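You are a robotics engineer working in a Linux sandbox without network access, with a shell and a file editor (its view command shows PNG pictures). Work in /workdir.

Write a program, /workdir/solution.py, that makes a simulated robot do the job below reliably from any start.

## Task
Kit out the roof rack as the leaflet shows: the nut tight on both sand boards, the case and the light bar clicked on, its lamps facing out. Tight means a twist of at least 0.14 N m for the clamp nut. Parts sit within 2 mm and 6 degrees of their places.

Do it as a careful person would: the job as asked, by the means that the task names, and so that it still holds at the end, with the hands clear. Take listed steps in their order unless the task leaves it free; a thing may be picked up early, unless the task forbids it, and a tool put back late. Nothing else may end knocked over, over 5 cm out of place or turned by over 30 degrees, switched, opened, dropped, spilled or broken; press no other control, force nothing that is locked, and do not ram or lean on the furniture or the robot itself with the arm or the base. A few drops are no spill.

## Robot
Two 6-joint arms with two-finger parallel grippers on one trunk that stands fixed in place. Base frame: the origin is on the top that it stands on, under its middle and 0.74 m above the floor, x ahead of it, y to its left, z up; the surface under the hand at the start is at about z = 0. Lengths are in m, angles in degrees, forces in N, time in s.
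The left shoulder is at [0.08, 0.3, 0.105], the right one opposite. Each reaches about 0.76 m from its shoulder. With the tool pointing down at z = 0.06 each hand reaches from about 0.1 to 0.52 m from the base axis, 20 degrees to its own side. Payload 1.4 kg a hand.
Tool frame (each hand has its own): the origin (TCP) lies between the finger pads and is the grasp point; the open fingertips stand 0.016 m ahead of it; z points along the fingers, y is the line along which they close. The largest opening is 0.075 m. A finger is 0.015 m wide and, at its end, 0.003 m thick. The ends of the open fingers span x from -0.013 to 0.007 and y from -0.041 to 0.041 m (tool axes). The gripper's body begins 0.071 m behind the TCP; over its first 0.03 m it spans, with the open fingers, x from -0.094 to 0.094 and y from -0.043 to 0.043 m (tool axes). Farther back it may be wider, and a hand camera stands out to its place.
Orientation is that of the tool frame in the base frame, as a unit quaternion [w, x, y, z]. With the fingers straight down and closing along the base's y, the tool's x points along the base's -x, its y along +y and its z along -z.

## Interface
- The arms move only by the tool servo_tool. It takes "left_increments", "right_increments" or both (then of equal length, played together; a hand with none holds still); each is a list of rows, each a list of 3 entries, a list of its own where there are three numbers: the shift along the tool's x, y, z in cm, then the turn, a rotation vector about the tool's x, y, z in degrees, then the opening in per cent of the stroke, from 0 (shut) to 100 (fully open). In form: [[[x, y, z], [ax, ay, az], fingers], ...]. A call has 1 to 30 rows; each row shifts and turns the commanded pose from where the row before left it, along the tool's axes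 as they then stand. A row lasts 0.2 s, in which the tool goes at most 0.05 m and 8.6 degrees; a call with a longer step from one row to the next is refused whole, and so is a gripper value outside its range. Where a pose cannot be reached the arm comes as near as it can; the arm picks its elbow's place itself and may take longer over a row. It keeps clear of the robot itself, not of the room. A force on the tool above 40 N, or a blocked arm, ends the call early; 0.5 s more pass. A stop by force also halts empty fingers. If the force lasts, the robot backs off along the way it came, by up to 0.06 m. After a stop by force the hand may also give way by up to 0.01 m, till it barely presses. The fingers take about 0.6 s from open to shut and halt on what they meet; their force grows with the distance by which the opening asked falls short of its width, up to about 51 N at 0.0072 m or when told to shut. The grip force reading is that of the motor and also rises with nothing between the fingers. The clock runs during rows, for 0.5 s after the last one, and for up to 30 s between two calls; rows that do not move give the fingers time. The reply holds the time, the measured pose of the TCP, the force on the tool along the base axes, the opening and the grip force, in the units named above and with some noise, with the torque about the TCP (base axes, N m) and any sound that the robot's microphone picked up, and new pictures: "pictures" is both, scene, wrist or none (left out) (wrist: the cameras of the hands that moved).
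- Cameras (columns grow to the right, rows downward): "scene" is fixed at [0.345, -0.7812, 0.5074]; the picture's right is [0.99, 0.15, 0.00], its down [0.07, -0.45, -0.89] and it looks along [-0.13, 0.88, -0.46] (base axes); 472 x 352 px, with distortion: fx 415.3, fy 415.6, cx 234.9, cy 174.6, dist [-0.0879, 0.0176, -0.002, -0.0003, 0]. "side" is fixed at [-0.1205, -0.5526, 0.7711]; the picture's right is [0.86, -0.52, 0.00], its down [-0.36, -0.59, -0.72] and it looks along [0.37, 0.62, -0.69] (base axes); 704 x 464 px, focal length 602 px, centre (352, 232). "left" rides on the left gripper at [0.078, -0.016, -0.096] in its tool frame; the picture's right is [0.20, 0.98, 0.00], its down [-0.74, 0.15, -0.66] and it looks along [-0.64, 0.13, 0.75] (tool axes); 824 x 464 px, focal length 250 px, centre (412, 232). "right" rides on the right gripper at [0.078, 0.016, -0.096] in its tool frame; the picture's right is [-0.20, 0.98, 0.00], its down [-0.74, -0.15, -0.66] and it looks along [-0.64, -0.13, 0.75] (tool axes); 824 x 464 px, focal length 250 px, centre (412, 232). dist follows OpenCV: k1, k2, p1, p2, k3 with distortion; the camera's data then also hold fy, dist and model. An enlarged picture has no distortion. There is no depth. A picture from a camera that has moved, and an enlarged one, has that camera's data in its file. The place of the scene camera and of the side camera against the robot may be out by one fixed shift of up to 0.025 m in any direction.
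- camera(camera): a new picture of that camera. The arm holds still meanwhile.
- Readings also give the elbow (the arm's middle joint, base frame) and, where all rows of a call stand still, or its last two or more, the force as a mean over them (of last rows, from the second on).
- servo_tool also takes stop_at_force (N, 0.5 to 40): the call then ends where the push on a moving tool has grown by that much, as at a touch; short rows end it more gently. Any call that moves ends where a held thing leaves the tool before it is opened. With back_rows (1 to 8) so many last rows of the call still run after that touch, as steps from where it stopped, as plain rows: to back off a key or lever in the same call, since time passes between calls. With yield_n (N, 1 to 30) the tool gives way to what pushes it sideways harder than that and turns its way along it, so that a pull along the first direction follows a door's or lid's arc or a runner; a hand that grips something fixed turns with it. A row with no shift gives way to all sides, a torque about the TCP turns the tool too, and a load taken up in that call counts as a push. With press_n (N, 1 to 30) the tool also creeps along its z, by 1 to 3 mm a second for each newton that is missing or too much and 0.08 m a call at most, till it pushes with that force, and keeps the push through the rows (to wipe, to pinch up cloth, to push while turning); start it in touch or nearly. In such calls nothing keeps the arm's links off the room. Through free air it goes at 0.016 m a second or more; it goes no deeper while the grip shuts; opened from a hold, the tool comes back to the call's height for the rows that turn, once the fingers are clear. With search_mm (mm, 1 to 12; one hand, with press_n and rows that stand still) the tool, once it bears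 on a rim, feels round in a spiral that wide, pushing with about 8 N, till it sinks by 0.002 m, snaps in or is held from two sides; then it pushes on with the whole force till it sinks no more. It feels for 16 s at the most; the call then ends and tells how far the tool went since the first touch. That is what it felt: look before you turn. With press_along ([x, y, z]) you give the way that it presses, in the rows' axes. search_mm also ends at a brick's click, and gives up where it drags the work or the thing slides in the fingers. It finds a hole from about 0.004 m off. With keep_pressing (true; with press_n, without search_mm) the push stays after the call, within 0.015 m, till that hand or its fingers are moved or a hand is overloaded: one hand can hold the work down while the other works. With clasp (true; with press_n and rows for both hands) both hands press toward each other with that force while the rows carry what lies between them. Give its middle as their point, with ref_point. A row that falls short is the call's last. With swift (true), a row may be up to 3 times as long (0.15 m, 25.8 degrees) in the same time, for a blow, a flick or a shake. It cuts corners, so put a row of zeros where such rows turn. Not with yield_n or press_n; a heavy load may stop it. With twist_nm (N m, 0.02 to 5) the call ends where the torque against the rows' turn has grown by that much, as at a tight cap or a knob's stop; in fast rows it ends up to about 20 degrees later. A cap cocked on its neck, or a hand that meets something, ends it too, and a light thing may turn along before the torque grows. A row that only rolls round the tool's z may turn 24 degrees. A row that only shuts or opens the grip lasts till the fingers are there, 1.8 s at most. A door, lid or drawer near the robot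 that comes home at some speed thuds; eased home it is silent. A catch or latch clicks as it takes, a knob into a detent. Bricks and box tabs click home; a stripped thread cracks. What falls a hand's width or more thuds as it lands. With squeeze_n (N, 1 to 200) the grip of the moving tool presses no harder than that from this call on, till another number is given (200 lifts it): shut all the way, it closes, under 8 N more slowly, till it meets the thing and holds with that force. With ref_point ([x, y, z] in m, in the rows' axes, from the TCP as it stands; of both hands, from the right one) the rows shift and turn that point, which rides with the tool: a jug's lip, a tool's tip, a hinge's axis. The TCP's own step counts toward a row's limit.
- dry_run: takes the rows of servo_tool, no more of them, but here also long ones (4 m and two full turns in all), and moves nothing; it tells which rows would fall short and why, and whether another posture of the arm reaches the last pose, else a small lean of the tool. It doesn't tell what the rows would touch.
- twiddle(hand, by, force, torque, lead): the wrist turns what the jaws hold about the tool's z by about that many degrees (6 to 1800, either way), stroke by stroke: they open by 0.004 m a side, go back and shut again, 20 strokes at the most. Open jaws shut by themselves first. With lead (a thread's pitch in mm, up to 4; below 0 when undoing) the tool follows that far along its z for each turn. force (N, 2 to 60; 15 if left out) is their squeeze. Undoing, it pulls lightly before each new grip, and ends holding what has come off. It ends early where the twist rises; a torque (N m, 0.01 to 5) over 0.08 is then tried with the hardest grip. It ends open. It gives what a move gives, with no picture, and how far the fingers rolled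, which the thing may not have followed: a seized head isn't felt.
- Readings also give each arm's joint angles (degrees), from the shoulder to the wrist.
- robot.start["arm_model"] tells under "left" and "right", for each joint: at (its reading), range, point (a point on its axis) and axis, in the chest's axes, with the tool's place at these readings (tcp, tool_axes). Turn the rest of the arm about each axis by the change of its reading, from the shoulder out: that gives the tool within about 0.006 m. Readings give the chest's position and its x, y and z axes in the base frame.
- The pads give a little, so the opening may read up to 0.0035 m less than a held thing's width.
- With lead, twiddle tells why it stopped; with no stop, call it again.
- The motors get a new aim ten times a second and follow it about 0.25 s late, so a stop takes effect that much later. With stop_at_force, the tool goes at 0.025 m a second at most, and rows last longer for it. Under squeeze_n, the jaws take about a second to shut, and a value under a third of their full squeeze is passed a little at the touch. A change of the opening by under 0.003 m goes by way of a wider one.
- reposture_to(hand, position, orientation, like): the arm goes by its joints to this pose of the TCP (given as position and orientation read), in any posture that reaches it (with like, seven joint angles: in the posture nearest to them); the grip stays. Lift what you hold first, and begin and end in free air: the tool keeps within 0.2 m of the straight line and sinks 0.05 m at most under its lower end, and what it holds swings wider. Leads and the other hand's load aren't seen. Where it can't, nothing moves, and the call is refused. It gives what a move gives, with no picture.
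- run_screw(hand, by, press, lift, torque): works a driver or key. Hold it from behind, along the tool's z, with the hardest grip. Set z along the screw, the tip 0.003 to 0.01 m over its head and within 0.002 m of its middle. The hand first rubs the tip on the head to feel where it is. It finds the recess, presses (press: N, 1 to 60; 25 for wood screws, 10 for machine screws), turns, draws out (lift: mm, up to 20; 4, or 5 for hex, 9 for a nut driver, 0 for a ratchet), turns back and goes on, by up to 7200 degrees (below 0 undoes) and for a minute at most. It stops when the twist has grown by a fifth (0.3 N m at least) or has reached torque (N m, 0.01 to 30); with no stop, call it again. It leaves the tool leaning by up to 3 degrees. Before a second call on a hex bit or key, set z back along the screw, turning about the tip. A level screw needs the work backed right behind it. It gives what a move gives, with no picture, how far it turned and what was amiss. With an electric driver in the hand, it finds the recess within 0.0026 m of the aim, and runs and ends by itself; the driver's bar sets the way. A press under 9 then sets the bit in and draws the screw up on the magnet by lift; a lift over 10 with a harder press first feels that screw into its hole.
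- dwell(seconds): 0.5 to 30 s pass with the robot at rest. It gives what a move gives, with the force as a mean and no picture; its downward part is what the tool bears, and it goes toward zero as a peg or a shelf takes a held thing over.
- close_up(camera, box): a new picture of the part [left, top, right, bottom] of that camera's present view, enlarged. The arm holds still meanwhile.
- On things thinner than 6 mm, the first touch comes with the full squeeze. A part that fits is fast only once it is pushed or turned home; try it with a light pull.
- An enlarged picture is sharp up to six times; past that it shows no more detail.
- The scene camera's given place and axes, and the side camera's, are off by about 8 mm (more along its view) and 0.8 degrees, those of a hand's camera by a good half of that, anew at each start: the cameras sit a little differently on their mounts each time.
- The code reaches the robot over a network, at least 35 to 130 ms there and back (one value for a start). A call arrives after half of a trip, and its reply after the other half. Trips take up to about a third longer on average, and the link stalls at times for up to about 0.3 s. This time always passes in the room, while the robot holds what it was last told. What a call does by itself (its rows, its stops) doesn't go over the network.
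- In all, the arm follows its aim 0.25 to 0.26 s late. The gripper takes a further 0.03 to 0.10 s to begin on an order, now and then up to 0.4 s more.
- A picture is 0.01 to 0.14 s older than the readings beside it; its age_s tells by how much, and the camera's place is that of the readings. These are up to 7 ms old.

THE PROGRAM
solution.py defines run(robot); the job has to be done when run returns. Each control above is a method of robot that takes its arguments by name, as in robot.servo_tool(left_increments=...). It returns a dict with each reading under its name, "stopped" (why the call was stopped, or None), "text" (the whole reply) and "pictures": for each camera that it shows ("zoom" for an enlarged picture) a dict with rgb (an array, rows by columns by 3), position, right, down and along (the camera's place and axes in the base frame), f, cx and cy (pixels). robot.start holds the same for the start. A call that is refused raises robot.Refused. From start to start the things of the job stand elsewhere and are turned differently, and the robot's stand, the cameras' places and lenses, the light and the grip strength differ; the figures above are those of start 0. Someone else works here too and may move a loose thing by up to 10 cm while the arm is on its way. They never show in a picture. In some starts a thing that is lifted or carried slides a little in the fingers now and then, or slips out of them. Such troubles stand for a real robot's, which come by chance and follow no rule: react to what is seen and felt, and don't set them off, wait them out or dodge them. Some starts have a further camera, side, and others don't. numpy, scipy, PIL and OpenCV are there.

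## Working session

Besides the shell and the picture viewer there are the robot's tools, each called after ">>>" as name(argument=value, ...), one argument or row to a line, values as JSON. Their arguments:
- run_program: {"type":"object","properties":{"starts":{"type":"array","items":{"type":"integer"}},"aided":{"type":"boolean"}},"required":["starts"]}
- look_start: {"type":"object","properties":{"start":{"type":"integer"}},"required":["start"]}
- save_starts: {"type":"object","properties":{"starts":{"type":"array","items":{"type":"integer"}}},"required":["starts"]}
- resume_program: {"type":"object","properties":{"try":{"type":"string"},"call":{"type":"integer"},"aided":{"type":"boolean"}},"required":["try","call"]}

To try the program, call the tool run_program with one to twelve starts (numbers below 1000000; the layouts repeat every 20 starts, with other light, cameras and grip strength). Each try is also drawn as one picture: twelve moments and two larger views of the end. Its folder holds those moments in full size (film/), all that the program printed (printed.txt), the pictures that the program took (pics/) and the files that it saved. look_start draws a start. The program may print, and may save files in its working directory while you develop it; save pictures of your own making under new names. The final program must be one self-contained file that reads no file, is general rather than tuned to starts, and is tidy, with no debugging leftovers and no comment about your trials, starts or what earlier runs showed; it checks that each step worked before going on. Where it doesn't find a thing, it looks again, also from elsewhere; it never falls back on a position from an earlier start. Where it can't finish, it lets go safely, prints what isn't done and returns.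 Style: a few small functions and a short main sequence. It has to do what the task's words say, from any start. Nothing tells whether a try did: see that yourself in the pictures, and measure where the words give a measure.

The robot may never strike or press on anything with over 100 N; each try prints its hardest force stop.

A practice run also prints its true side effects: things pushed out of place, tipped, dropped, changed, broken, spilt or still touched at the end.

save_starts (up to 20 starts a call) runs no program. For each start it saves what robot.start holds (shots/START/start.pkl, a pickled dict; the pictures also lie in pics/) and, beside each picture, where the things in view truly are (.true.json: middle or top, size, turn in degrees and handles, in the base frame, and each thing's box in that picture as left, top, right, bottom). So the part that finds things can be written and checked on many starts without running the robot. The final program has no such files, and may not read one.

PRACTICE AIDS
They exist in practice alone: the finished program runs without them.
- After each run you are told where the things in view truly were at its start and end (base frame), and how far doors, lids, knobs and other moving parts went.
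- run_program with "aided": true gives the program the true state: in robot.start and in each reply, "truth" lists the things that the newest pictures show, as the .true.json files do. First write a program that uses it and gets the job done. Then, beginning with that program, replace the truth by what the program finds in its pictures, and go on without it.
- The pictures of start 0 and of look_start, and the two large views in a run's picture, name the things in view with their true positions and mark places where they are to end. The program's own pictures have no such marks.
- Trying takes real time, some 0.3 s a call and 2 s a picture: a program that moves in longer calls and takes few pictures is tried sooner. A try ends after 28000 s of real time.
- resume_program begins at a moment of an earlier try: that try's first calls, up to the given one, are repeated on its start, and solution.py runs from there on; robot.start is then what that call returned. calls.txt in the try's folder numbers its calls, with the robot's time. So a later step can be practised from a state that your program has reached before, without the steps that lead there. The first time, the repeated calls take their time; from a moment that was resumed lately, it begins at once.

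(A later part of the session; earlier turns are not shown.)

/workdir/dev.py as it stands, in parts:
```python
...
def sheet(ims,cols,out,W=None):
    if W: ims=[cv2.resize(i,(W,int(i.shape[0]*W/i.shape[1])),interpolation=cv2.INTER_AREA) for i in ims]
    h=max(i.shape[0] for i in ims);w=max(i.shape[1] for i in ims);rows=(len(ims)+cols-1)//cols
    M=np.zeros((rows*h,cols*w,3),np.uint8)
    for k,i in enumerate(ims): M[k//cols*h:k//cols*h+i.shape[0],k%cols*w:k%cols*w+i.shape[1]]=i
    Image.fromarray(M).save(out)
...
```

View /workdir/pics/a.png

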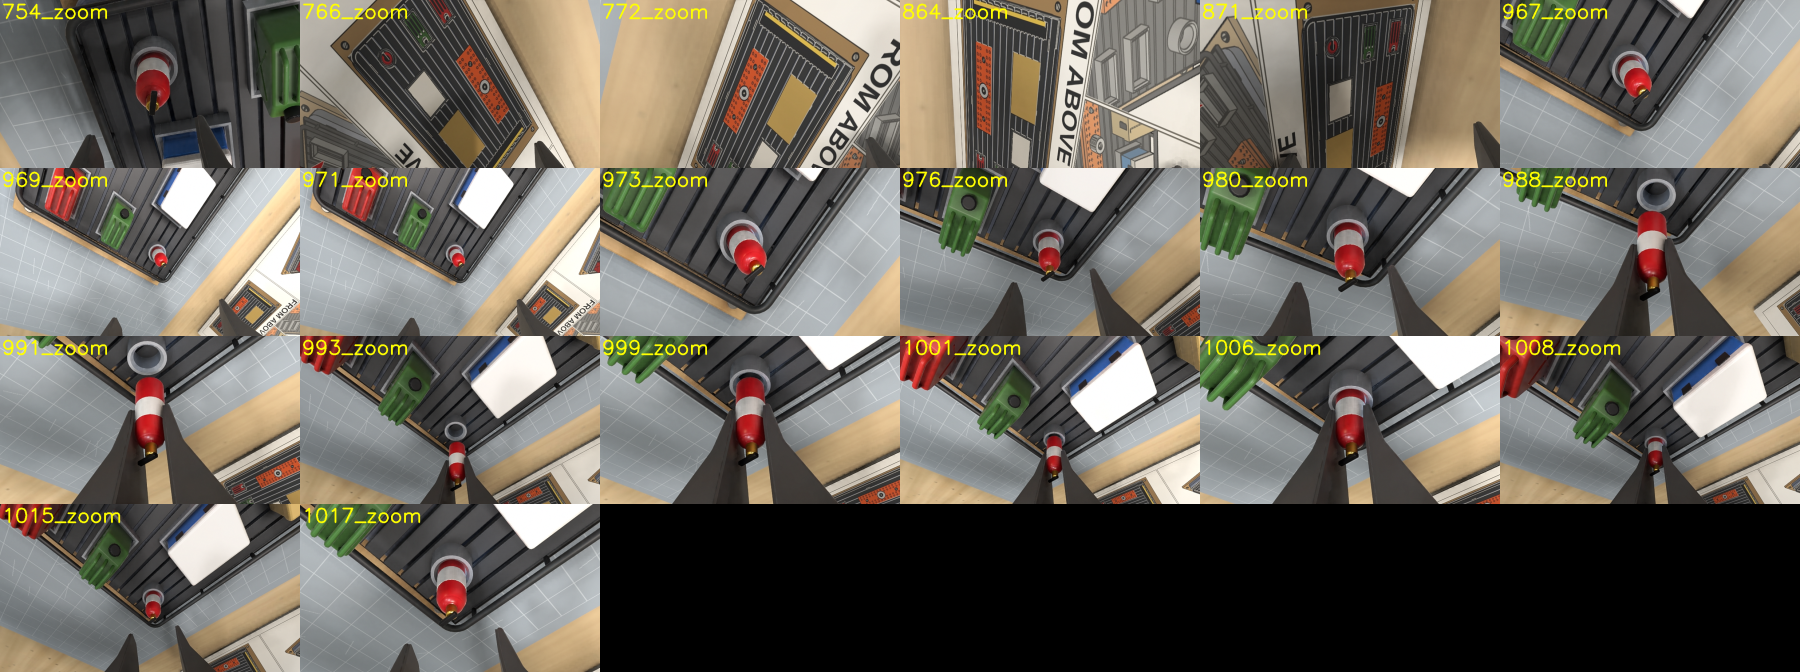

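```bash
cd /workdir && cmp solution.py old/solution_042.py && echo same
```

```text
same
```

>>> run_program(
  starts=[138,139,140,141,142,143,144,145,146,147],
  aided=false,
)

```text
start 138: the program ran to its end; ended at 1105 s after 663 calls; force stops 0; side effects: none; picture: runs/046_start138/film.png
truly, at the start (base frame, m): sand board middle [0.24, 0.377, 0.017], turned -12.0 degrees; sand board middle [0.228, 0.32, 0.017], turned -12.0 degrees; model jerry can middle [0.132, 0.206, 0.024], turned -40.0 degrees; model jerry can middle [0.425, -0.045, 0.024], turned -81.0 degrees; model extinguisher middle [0.099, -0.179, 0.022], turned 115.0 degrees; model cool box middle [0.095, -0.017, 0.016], turned -50.0 degrees; clamp nut middle [0.358, 0.35, 0.006], turned -113.0 degrees; model cargo case middle [0.41, -0.149, 0.015], turned -45.0 degrees; light bar middle [0.513, 0.376, 0.011], turned 37.0 degrees; board rest middle [0.234, 0.348, 0.007], turned -12.0 degrees; spur gear middle [0.301, 0.472, 0.02], turned -90.0 degrees; output gear middle [0.225, 0.472, 0.027], turned -90.0 degrees; gear block middle [0.263, 0.51, 0.006], turned -90.0 degrees; roof rack leaflet middle [0.568, 0.07, 0.133], turned -89.0 degrees; input gear middle [0.301, 0.548, 0.032], turned -90.0 degrees; thumb nut middle [0.373, 0.58, 0.006], turned -90.0 degrees
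truly, at the end (base frame, m): sand board middle [0.238, 0.084, 0.043], turned -90.0 degrees; sand board middle [0.238, 0.084, 0.037], turned -90.0 degrees; model jerry can middle [0.23, -0.029, 0.053], turned -90.0 degrees; model jerry can middle [0.274, -0.029, 0.053], turned -90.0 degrees; model extinguisher middle [0.328, -0.033, 0.051], turned -89.0 degrees; model cool box middle [0.316, 0.029, 0.045], turned -90.0 degrees; clamp nut middle [0.238, 0.085, 0.052], turned 30.0 degrees; model cargo case middle [0.316, 0.11, 0.044], turned 90.0 degrees; light bar middle [0.28, 0.177, 0.04], turned -90.0 degrees; idler gear middle [0.225, 0.548, 0.027], turned -90.0 degrees; output gear middle [0.225, 0.472, 0.027], turned -90.0 degrees; input gear middle [0.301, 0.548, 0.032], turned -90.0 degrees; gear block middle [0.263, 0.51, 0.006], turned -90.0 degrees; spur gear middle [0.301, 0.472, 0.02], turned -90.0 degrees; thumb nut middle [0.373, 0.58, 0.006], turned -90.0 degrees; board rest middle [0.234, 0.348, 0.007], turned -12.0 degrees
The clamp nut is down and withstands a twist of 0.2 N m.
the right arm would meet the robot
The rack is kitted out.

start 139: the program ran to its end; ended at 1730 s after 1148 calls; force stops 0; side effects: none; picture: runs/046_start139/film.png
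truly, at the start (base frame, m): sand board middle [0.395, 0.101, 0.017], turned -10.0 degrees; sand board middle [0.385, 0.044, 0.017], turned -10.0 degrees; model jerry can middle [0.23, -0.468, 0.024], turned 161.0 degrees; model jerry can middle [0.199, -0.088, 0.024], turned 44.0 degrees; model extinguisher middle [0.433, -0.2, 0.022], turned -32.0 degrees; model cool box middle [0.112, -0.48, 0.016], turned 169.0 degrees; clamp nut middle [0.486, -0.243, 0.006], turned 148.0 degrees; model cargo case middle [0.374, -0.394, 0.015], turned 175.0 degrees; light bar middle [0.496, -0.009, 0.011], turned 179.0 degrees; input gear middle [0.351, 0.298, 0.032], turned -90.0 degrees; thumb nut middle [0.423, 0.33, 0.006], turned -90.0 degrees; spur gear middle [0.351, 0.222, 0.02], turned -90.0 degrees; gear block middle [0.313, 0.26, 0.006], turned -90.0 degrees; top plate middle [0.405, 0.46, 0.005], turned -87.0 degrees; roof rack leaflet middle [0.624, -0.195, 0.133], turned -92.0 degrees; board rest middle [0.39, 0.073, 0.007], turned -10.0 degrees
truly, at the end (base frame, m): sand board middle [0.288, -0.164, 0.037], turned -91.0 degrees; sand board middle [0.288, -0.164, 0.043], turned 89.0 degrees; model jerry can middle [0.28, -0.278, 0.053], turned -90.0 degrees; model jerry can middle [0.324, -0.279, 0.053], turned -89.0 degrees; model extinguisher middle [0.378, -0.283, 0.051], turned -91.0 degrees; model cool box middle [0.366, -0.221, 0.045], turned -90.0 degrees; clamp nut middle [0.288, -0.165, 0.052], turned 127.0 degrees; model cargo case middle [0.366, -0.14, 0.044], turned -90.0 degrees; light bar middle [0.33, -0.073, 0.04], turned -90.0 degrees; bearing board middle [0.31, 0.66, 0.008], turned -90.0 degrees; top plate middle [0.405, 0.46, 0.005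], turned -87.0 degrees; input gear middle [0.351, 0.298, 0.032], turned -90.0 degrees; thumb nut middle [0.423, 0.33, 0.006], turned -90.0 degrees; gear block middle [0.313, 0.26, 0.006], turned -90.0 degrees; spur gear middle [0.351, 0.222, 0.02], turned -90.0 degrees; gearbox leaflet middle [0.594, 0.46, 0.133], turned -90.0 degrees
The clamp nut is down and withstands a twist of 0.2 N m.
the rack is not seen
the light bar does not go onto its mount
the light bar does not go onto its mount
The rack is kitted out.

start 140: the program ran to its end; ended at 1133 s after 731 calls; force stops 0; side effects: none; picture: runs/046_start140/film.png
truly, at the start (base frame, m): sand board middle [0.297, 0.311, 0.017], turned -18.0 degrees; sand board middle [0.279, 0.256, 0.017], turned -18.0 degrees; model jerry can middle [0.447, -0.009, 0.024], turned 104.0 degrees; model jerry can middle [0.393, -0.25, 0.024], turned -67.0 degrees; model extinguisher middle [0.501, -0.27, 0.022], turned -62.0 degrees; model cool box middle [0.327, -0.2, 0.016], turned -1.0 degrees; clamp nut middle [0.122, 0.054, 0.006], turned 157.0 degrees; model cargo case middle [0.245, -0.274, 0.015], turned -170.0 degrees; light bar middle [0.457, 0.157, 0.011], turned -169.0 degrees; board rest middle [0.288, 0.283, 0.007], turned -18.0 degrees; spur gear middle [0.351, 0.422, 0.02], turned -90.0 degrees; output gear middle [0.275, 0.422, 0.027], turned -90.0 degrees; gear block middle [0.313, 0.46, 0.006], turned -90.0 degrees; input gear middle [0.351, 0.498, 0.032], turned -90.0 degrees; idler gear middle [0.275, 0.498, 0.027], turned -90.0 degrees; thumb nut middle [0.423, 0.53, 0.006], turned -90.0 degrees
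truly, at the end (base frame, m): sand board middle [0.289, 0.034, 0.043], turned -90.0 degrees; sand board middle [0.288, 0.034, 0.037], turned -90.0 degrees; model jerry can middle [0.28, -0.079, 0.053], turned -91.0 degrees; model jerry can middle [0.324, -0.078, 0.053], turned -90.0 degrees; model extinguisher middle [0.378, -0.083, 0.051], turned -90.0 degrees; model cool box middle [0.366, -0.021, 0.045], turned 90.0 degrees; clamp nut middle [0.288, 0.035, 0.052], turned -112.0 degrees; model cargo case middle [0.366, 0.06, 0.044], turned -90.0 degrees; light bar middle [0.33, 0.127, 0.04], turned -90.0 degrees; idler gear middle [0.275, 0.498, 0.027], turned -90.0 degrees; input gear middle [0.351, 0.498, 0.032], turned -90.0 degrees; output gear middle [0.275, 0.422, 0.027], turned -90.0 degrees; gear block middle [0.313, 0.46, 0.006], turned -90.0 degrees; spur gear middle [0.351, 0.422, 0.02], turned -90.0 degrees; thumb nut middle [0.423, 0.53, 0.006], turned -90.0 degrees; top plate middle [0.405, 0.66, 0.005], turned -87.0 degrees
The clamp nut is down and withstands a twist of 0.2 N m.
The rack is kitted out.

start 141: the program ran to its end; ended at 1059 s after 668 calls; force stops 0; side effects: none; picture: runs/046_start141/film.png
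truly, at the start (base frame, m): sand board middle [0.359, 0.194, 0.017], turned 24.0 degrees; sand board middle [0.383, 0.141, 0.017], turned 24.0 degrees; model jerry can middle [0.123, -0.074, 0.024], turned -71.0 degrees; model jerry can middle [0.176, -0.122, 0.024], turned -145.0 degrees; model extinguisher middle [0.321, -0.295, 0.022], turned -17.0 degrees; model cool box middle [0.168, -0.294, 0.016], turned 161.0 degrees; clamp nut middle [0.212, 0.04, 0.006], turned -69.0 degrees; model cargo case middle [0.458, -0.079, 0.015], turned 71.0 degrees; light bar middle [0.582, 0.203, 0.011], turned -52.0 degrees; spur gear middle [0.351, 0.322, 0.02], turned -90.0 degrees; input gear middle [0.351, 0.398, 0.032], turned -90.0 degrees; gear block middle [0.313, 0.36, 0.006], turned -90.0 degrees; output gear middle [0.275, 0.322, 0.027], turned -90.0 degrees; board rest middle [0.371, 0.167, 0.007], turned 24.0 degrees; thumb nut middle [0.423, 0.43, 0.006], turned -90.0 degrees; idler gear middle [0.275, 0.398, 0.027], turned -90.0 degrees
truly, at the end (base frame, m): sand board middle [0.288, -0.064, 0.037], turned -90.0 degrees; sand board middle [0.288, -0.064, 0.043], turned -90.0 degrees; model jerry can middle [0.28, -0.179, 0.053], turned -90.0 degrees; model jerry can middle [0.324, -0.179, 0.053], turned -90.0 degrees; model extinguisher middle [0.378, -0.183, 0.051], turned -90.0 degrees; model cool box middle [0.366, -0.121, 0.045], turned 90.0 degrees; clamp nut middle [0.288, -0.065, 0.052], turned 29.0 degrees; model cargo case middle [0.366, -0.04, 0.044], turned 90.0 degrees; light bar middle [0.33, 0.027, 0.04], turned -90.0 degrees; idler gear middle [0.275, 0.398, 0.027], turned -90.0 degrees; input gear middle [0.351, 0.398, 0.032], turned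 -90.0 degrees; gear block middle [0.313, 0.36, 0.006], turned -90.0 degrees; top plate middle [0.405, 0.56, 0.005], turned -87.0 degrees; output gear middle [0.275, 0.322, 0.027], turned -90.0 degrees; thumb nut middle [0.423, 0.43, 0.006], turned -90.0 degrees; spur gear middle [0.351, 0.322, 0.02], turned -90.0 degrees
the clamp nut is no longer there
The clamp nut is down and withstands a twist of 0.2 N m.
The rack is kitted out.

start 142: the program ran to its end; ended at 969 s after 642 calls; force stops 0; side effects: none; picture: runs/046_start142/film.png
truly, at the start (base frame, m): sand board middle [0.26, 0.261, 0.017], turned -5.0 degrees; sand board middle [0.256, 0.204, 0.017], turned -5.0 degrees; model jerry can middle [0.095, -0.123, 0.024], turned -157.0 degrees; model jerry can middle [-0.069, -0.139, 0.024], turned -109.0 degrees; model extinguisher middle [0.375, 0.007, 0.022], turned -66.0 degrees; model cool box middle [0.176, -0.214, 0.016], turned 94.0 degrees; clamp nut middle [0.117, 0.151, 0.006], turned 61.0 degrees; model cargo case middle [0.271, -0.287, 0.015], turned 95.0 degrees; light bar middle [0.372, 0.189, 0.011], turned -19.0 degrees; board rest middle [0.258, 0.232, 0.007], turned -5.0 degrees; spur gear middle [0.251, 0.422, 0.02], turned -90.0 degrees; thumb nut middle [0.323, 0.53, 0.006], turned -90.0 degrees; gear block middle [0.213, 0.46, 0.006], turned -90.0 degrees; output gear middle [0.175, 0.422, 0.027], turned -90.0 degrees; roof rack leaflet middle [0.52, -0.002, 0.133], turned -88.0 degrees; gearbox leaflet middle [0.494, 0.66, 0.133], turned -90.0 degrees
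truly, at the end (base frame, m): sand board middle [0.188, 0.036, 0.043], turned -91.0 degrees; sand board middle [0.188, 0.035, 0.037], turned -91.0 degrees; model jerry can middle [0.18, -0.079, 0.053], turned -90.0 degrees; model jerry can middle [0.224, -0.079, 0.053], turned -91.0 degrees; model extinguisher middle [0.278, -0.083, 0.051], turned -90.0 degrees; model cool box middle [0.266, -0.021, 0.045], turned 90.0 degrees; clamp nut middle [0.188, 0.035, 0.052], turned -17.0 degrees; model cargo case middle [0.266, 0.06, 0.044], turned 90.0 degrees; light bar middle [0.23, 0.127, 0.04], turned -90.0 degrees; input gear middle [0.251, 0.498, 0.032], turned -90.0 degrees; idler gear middle [0.175, 0.498, 0.027], turned -90.0 degrees; gear block middle [0.213, 0.46, 0.006], turned -90.0 degrees; output gear middle [0.175, 0.422, 0.027], turned -90.0 degrees; spur gear middle [0.251, 0.422, 0.02], turned -90.0 degrees; thumb nut middle [0.323, 0.53, 0.006], turned -90.0 degrees; top plate middle [0.305, 0.66, 0.005], turned -87.0 degrees
The clamp nut is down and withstands a twist of 0.2 N m.
the right arm has no free way
The rack is kitted out.

start 143: the program ran to its end; ended at 1104 s after 695 calls; force stops 0; side effects: none; picture: runs/046_start143/film.png
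truly, at the start (base frame, m): sand board middle [0.258, 0.304, 0.017], turned 10.0 degrees; sand board middle [0.268, 0.247, 0.017], turned 10.0 degrees; model jerry can middle [0.252, -0.266, 0.024], turned -126.0 degrees; model jerry can middle [0.142, -0.138, 0.024], turned -113.0 degrees; model extinguisher middle [0.469, -0.271, 0.022], turned 74.0 degrees; model cool box middle [0.146, -0.241, 0.016], turned -107.0 degrees; clamp nut middle [0.207, 0.103, 0.006], turned -26.0 degrees; model cargo case middle [0.369, -0.217, 0.015], turned -170.0 degrees; light bar middle [0.436, 0.184, 0.011], turned -153.0 degrees; spur gear middle [0.351, 0.422, 0.02], turned -90.0 degrees; board rest middle [0.263, 0.276, 0.007], turned 10.0 degrees; output gear middle [0.275, 0.422, 0.027], turned -90.0 degrees; gear block middle [0.313, 0.46, 0.006], turned -90.0 degrees; input gear middle [0.351, 0.498, 0.032], turned -90.0 degrees; idler gear middle [0.275, 0.498, 0.027], turned -90.0 degrees; thumb nut middle [0.423, 0.53, 0.006], turned -90.0 degrees
truly, at the end (base frame, m): sand board middle [0.289, 0.035, 0.043], turned -90.0 degrees; sand board middle [0.288, 0.035, 0.037], turned -89.0 degrees; model jerry can middle [0.28, -0.078, 0.053], turned -89.0 degrees; model jerry can middle [0.324, -0.079, 0.053], turned -90.0 degrees; model extinguisher middle [0.378, -0.083, 0.051], turned -90.0 degrees; model cool box middle [0.366, -0.021, 0.045], turned -90.0 degrees; clamp nut middle [0.288, 0.035, 0.052], turned 109.0 degrees; model cargo case middle [0.366, 0.06, 0.044], turned -90.0 degrees; light bar middle [0.33, 0.127, 0.04], turned -90.0 degrees; idler gear middle [0.275, 0.498, 0.027], turned -90.0 degrees; input gear middle [0.351, 0.498, 0.032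], turned -90.0 degrees; output gear middle [0.275, 0.422, 0.027], turned -90.0 degrees; gear block middle [0.313, 0.46, 0.006], turned -90.0 degrees; spur gear middle [0.351, 0.422, 0.02], turned -90.0 degrees; thumb nut middle [0.423, 0.53, 0.006], turned -90.0 degrees; top plate middle [0.405, 0.66, 0.005], turned -87.0 degrees
the clamp nut is no longer there
The clamp nut is down and withstands a twist of 0.2 N m.
The rack is kitted out.

start 144: the program ran to its end; ended at 1058 s after 709 calls; force stops 0; side effects: none; picture: runs/046_start144/film.png
truly, at the start (base frame, m): sand board middle [0.292, 0.288, 0.017], turned -19.0 degrees; sand board middle [0.273, 0.234, 0.017], turned -19.0 degrees; model jerry can middle [0.283, -0.189, 0.024], turned 136.0 degrees; model jerry can middle [0.239, -0.319, 0.024], turned -129.0 degrees; model extinguisher middle [0.468, -0.135, 0.022], turned 80.0 degrees; model cool box middle [0.148, -0.273, 0.016], turned -68.0 degrees; clamp nut middle [0.132, 0.167, 0.006], turned -43.0 degrees; model cargo case middle [0.407, -0.242, 0.015], turned 76.0 degrees; light bar middle [0.448, 0.176, 0.011], turned -161.0 degrees; board rest middle [0.282, 0.261, 0.007], turned -19.0 degrees; spur gear middle [0.351, 0.422, 0.02], turned -90.0 degrees; output gear middle [0.275, 0.422, 0.027], turned -90.0 degrees; gear block middle [0.313, 0.46, 0.006], turned -90.0 degrees; input gear middle [0.351, 0.498, 0.032], turned -90.0 degrees; idler gear middle [0.275, 0.498, 0.027], turned -90.0 degrees; thumb nut middle [0.423, 0.53, 0.006], turned -90.0 degrees
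truly, at the end (base frame, m): sand board middle [0.289, 0.036, 0.043], turned -90.0 degrees; sand board middle [0.288, 0.036, 0.037], turned -90.0 degrees; model jerry can middle [0.28, -0.079, 0.053], turned -90.0 degrees; model jerry can middle [0.324, -0.078, 0.053], turned -90.0 degrees; model extinguisher middle [0.378, -0.083, 0.051], turned -90.0 degrees; model cool box middle [0.366, -0.021, 0.045], turned -91.0 degrees; clamp nut middle [0.288, 0.035, 0.052], turned -27.0 degrees; model cargo case middle [0.366, 0.06, 0.044], turned 90.0 degrees; light bar middle [0.33, 0.127, 0.04], turned -90.0 degrees; idler gear middle [0.275, 0.498, 0.027], turned -90.0 degrees; output gear middle [0.275, 0.422, 0.027], turned -90.0 degrees; gear block middle [0.313, 0.46, 0.006], turned -90.0 degrees; spur gear middle [0.351, 0.422, 0.02], turned -90.0 degrees; orange t-shirt middle [0.2, -0.753, 0.026]; board rest middle [0.282, 0.261, 0.007], turned -19.0 degrees; gearbox leaflet middle [0.594, 0.66, 0.133], turned -90.0 degrees
The clamp nut is down and withstands a twist of 0.2 N m.
the cool box slipped out of the fingers
The rack is kitted out.

start 145: the program ran to its end; ended at 1048 s after 656 calls; force stops 0; side effects: none; picture: runs/046_start145/film.png
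truly, at the start (base frame, m): sand board middle [0.172, -0.045, 0.017], turned -24.0 degrees; sand board middle [0.149, -0.098, 0.017], turned -24.0 degrees; model jerry can middle [0.216, -0.54, 0.024], turned -79.0 degrees; model jerry can middle [0.436, -0.468, 0.024], turned 13.0 degrees; model extinguisher middle [0.483, -0.269, 0.022], turned -101.0 degrees; model cool box middle [0.127, -0.455, 0.016], turned 50.0 degrees; clamp nut middle [0.381, -0.078, 0.006], turned -12.0 degrees; model cargo case middle [0.314, -0.499, 0.015], turned 6.0 degrees; light bar middle [0.427, 0.023, 0.011], turned -137.0 degrees; top plate middle [0.405, 0.36, 0.005], turned -87.0 degrees; thumb nut middle [0.423, 0.23, 0.006], turned -90.0 degrees; input gear middle [0.351, 0.198, 0.032], turned -90.0 degrees; idler gear middle [0.275, 0.198, 0.027], turned -90.0 degrees; gear block middle [0.313, 0.16, 0.006], turned -90.0 degrees; gearbox leaflet middle [0.594, 0.36, 0.133], turned -90.0 degrees; spur gear middle [0.351, 0.122, 0.02], turned -90.0 degrees
truly, at the end (base frame, m): sand board middle [0.288, -0.264, 0.037], turned 90.0 degrees; sand board middle [0.288, -0.264, 0.043], turned 89.0 degrees; model jerry can middle [0.28, -0.378, 0.053], turned -90.0 degrees; model jerry can middle [0.324, -0.379, 0.053], turned -90.0 degrees; model extinguisher middle [0.378, -0.383, 0.051], turned -90.0 degrees; model cool box middle [0.366, -0.321, 0.045], turned 90.0 degrees; clamp nut middle [0.288, -0.265, 0.052], turned -167.0 degrees; model cargo case middle [0.366, -0.24, 0.044], turned 90.0 degrees; light bar middle [0.33, -0.173, 0.04], turned -90.0 degrees; bearing board middle [0.31, 0.56, 0.008], turned -90.0 degrees; top plate middle [0.405, 0.36, 0.005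], turned -87.0 degrees; idler gear middle [0.275, 0.198, 0.027], turned -90.0 degrees; input gear middle [0.351, 0.198, 0.032], turned -90.0 degrees; gearbox leaflet middle [0.594, 0.36, 0.133], turned -90.0 degrees; gear block middle [0.313, 0.16, 0.006], turned -90.0 degrees; output gear middle [0.275, 0.122, 0.027], turned -90.0 degrees
The clamp nut is down and withstands a twist of 0.2 N m.
The rack is kitted out.

start 146: the program ran to its end; ended at 1344 s after 866 calls; force stops 0; side effects: none; picture: runs/046_start146/film.png
truly, at the start (base frame, m): sand board middle [0.322, 0.272, 0.017], turned -10.0 degrees; sand board middle [0.312, 0.214, 0.017], turned -10.0 degrees; model jerry can middle [0.077, -0.114, 0.024], turned 79.0 degrees; model jerry can middle [0.423, -0.189, 0.024], turned -39.0 degrees; model extinguisher middle [0.234, -0.19, 0.022], turned -40.0 degrees; model cool box middle [0.435, -0.294, 0.016], turned 28.0 degrees; clamp nut middle [0.435, 0.216, 0.006], turned 88.0 degrees; model cargo case middle [0.341, -0.237, 0.015], turned -89.0 degrees; light bar middle [0.561, 0.266, 0.011], turned 93.0 degrees; board rest middle [0.317, 0.243, 0.007], turned -10.0 degrees; spur gear middle [0.351, 0.422, 0.02], turned -90.0 degrees; output gear middle [0.275, 0.422, 0.027], turned -90.0 degrees; gear block middle [0.313, 0.46, 0.006], turned -90.0 degrees; input gear middle [0.351, 0.498, 0.032], turned -90.0 degrees; idler gear middle [0.275, 0.498, 0.027], turned -90.0 degrees; thumb nut middle [0.423, 0.53, 0.006], turned -90.0 degrees
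truly, at the end (base frame, m): sand board middle [0.288, 0.036, 0.043], turned -90.0 degrees; sand board middle [0.288, 0.036, 0.037], turned -90.0 degrees; model jerry can middle [0.28, -0.079, 0.053], turned -90.0 degrees; model jerry can middle [0.324, -0.079, 0.053], turned -90.0 degrees; model extinguisher middle [0.378, -0.083, 0.051], turned -89.0 degrees; model cool box middle [0.366, -0.021, 0.045], turned 91.0 degrees; clamp nut middle [0.288, 0.035, 0.052], turned -150.0 degrees; model cargo case middle [0.366, 0.06, 0.044], turned -90.0 degrees; light bar middle [0.33, 0.127, 0.04], turned -90.0 degrees; idler gear middle [0.275, 0.498, 0.027], turned -90.0 degrees; output gear middle [0.275, 0.422, 0.027], turned -90.0 degrees; input gear middle [0.351, 0.498, 0.032], turned -90.0 degrees; gear block middle [0.313, 0.46, 0.006], turned -90.0 degrees; spur gear middle [0.351, 0.422, 0.02], turned -90.0 degrees; thumb nut middle [0.423, 0.53, 0.006], turned -90.0 degrees; orange t-shirt middle [0.2, -0.753, 0.026]
The clamp nut is down and withstands a twist of 0.2 N m.
a pose is out of reach
The rack is kitted out.

start 147: the program ran to its end; ended at 1117 s after 693 calls; force stops 0; side effects: none; picture: runs/046_start147/film.png
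truly, at the start (base frame, m): sand board middle [0.202, 0.172, 0.017], turned -12.0 degrees; sand board middle [0.19, 0.115, 0.017], turned -12.0 degrees; model jerry can middle [0.141, -0.077, 0.024], turned 109.0 degrees; model jerry can middle [0.395, -0.291, 0.024], turned 94.0 degrees; model extinguisher middle [0.149, -0.18, 0.022], turned -163.0 degrees; model cool box middle [0.317, -0.318, 0.016], turned -2.0 degrees; clamp nut middle [0.159, 0.043, 0.006], turned -121.0 degrees; model cargo case middle [0.354, -0.415, 0.015], turned 89.0 degrees; light bar middle [0.478, 0.266, 0.011], turned 145.0 degrees; spur gear middle [0.351, 0.322, 0.02], turned -90.0 degrees; input gear middle [0.351, 0.398, 0.032], turned -90.0 degrees; gear block middle [0.313, 0.36, 0.006], turned -90.0 degrees; output gear middle [0.275, 0.322, 0.027], turned -90.0 degrees; thumb nut middle [0.423, 0.43, 0.006], turned -90.0 degrees; idler gear middle [0.275, 0.398, 0.027], turned -90.0 degrees; board rest middle [0.196, 0.143, 0.007], turned -12.0 degrees
truly, at the end (base frame, m): sand board middle [0.288, -0.064, 0.043], turned -90.0 degrees; sand board middle [0.288, -0.064, 0.037], turned 90.0 degrees; model jerry can middle [0.28, -0.179, 0.053], turned -90.0 degrees; model jerry can middle [0.324, -0.179, 0.053], turned -90.0 degrees; model extinguisher middle [0.378, -0.183, 0.051], turned -90.0 degrees; model cool box middle [0.366, -0.121, 0.045], turned 90.0 degrees; clamp nut middle [0.288, -0.065, 0.052], turned -27.0 degrees; model cargo case middle [0.366, -0.04, 0.044], turned -90.0 degrees; light bar middle [0.33, 0.027, 0.04], turned -90.0 degrees; idler gear middle [0.275, 0.398, 0.027], turned -90.0 degrees; input gear middle [0.351, 0.398, 0.032],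 turned -90.0 degrees; gear block middle [0.313, 0.36, 0.006], turned -90.0 degrees; top plate middle [0.405, 0.56, 0.005], turned -87.0 degrees; output gear middle [0.275, 0.322, 0.027], turned -90.0 degrees; thumb nut middle [0.423, 0.43, 0.006], turned -90.0 degrees; spur gear middle [0.351, 0.322, 0.02], turned -90.0 degrees
The clamp nut is down and withstands a twist of 0.2 N m.
the cargo case is no longer there
The rack is kitted out.
```

```bash
cd /workdir && cmp solution.py old/solution_042.py; python - <<'E'
import glob,cv2
from dev import sheet
a=sorted(glob.glob('runs/046_start139/pics/*.png'),key=lambda f:int(f.split('/')[-1].split('_')[0]))
full=[i for i,f in enumerate(a) if 'zoom' not in f];print([(i,a[i].split('/')[-1][:-4]) for i in full][-14:])
s=a[full[-9]:full[-5]];print(len(s))
ims=[]
for f in s[:10:2]+s[10:-6:max(1,(len(s)-16)//12)][:12]+s[-6::2]:
    im=cv2.imread(f)[...,::-1].copy();cv2.putText(im,f.split('/')[-1][:-4],(5,50),0,1.6,(255,255,0),4);ims.append(im)
sheet(ims,5,'pics/a.png',380)
E
```

```text
[(28, '100_left'), (29, '104_left'), (30, '108_left'), (45, '169_left'), (58, '220_right'), (85, '424_right'), (129, '588_right'), (181, '783_right'), (223, '939_left'), (235, '986_right'), (247, '1034_right'), (260, '1080_right'), (273, '1121_right'), (286, '1166_right')]
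150
```

View /workdir/pics/a.png

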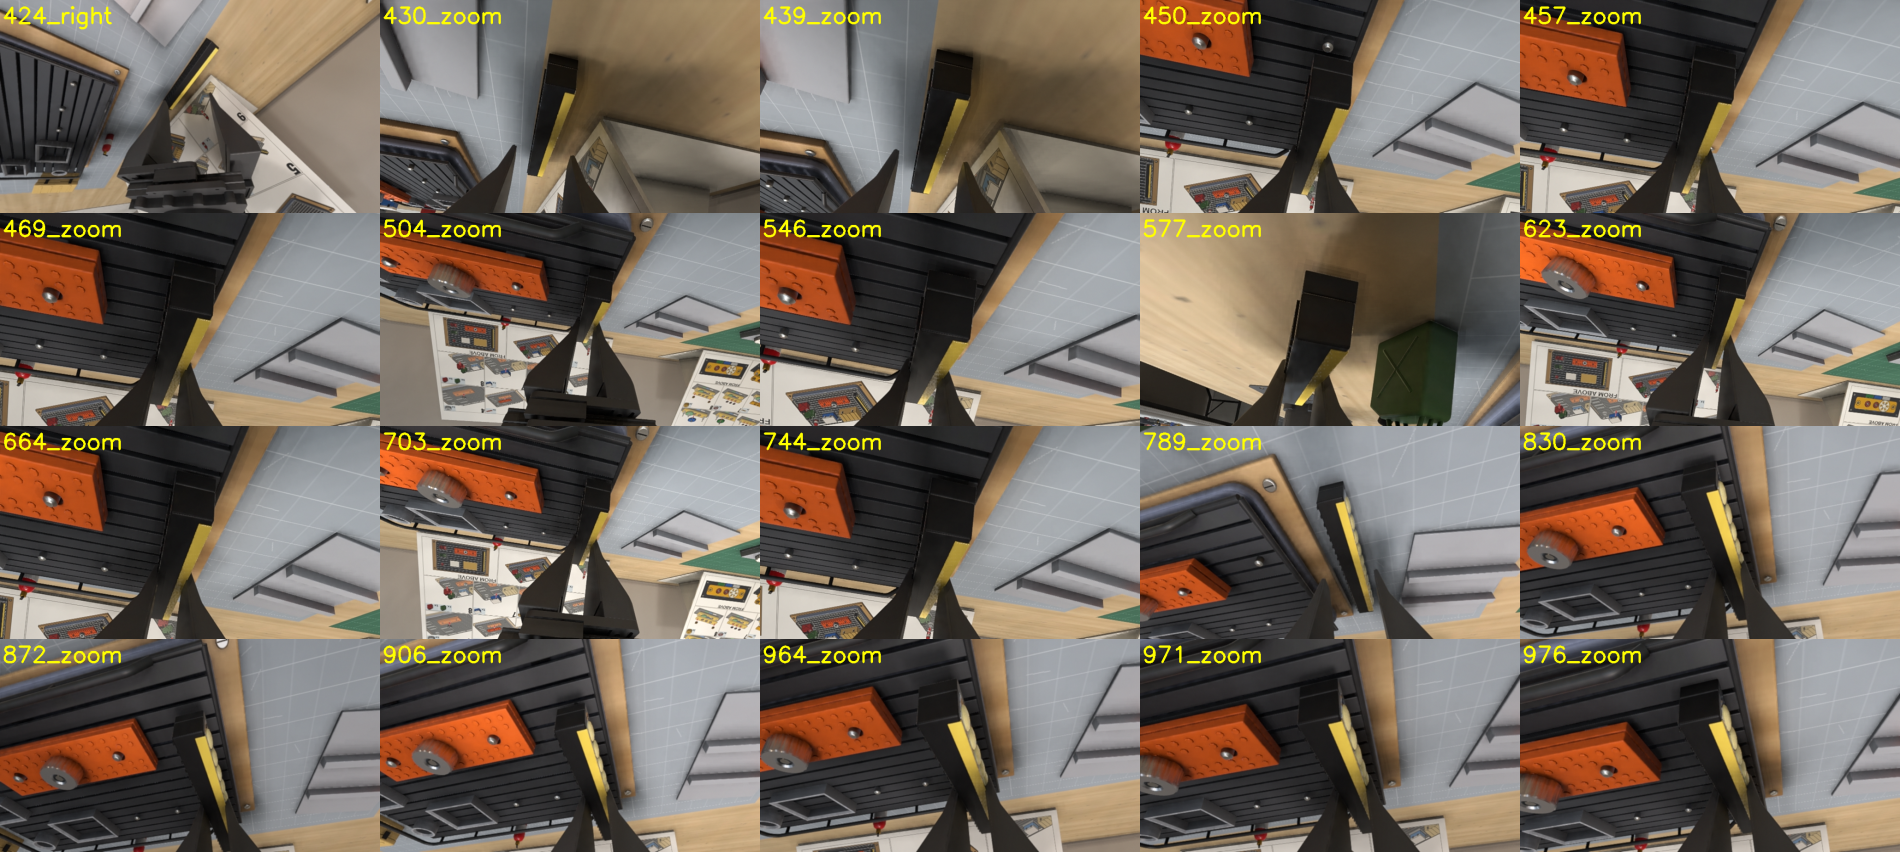

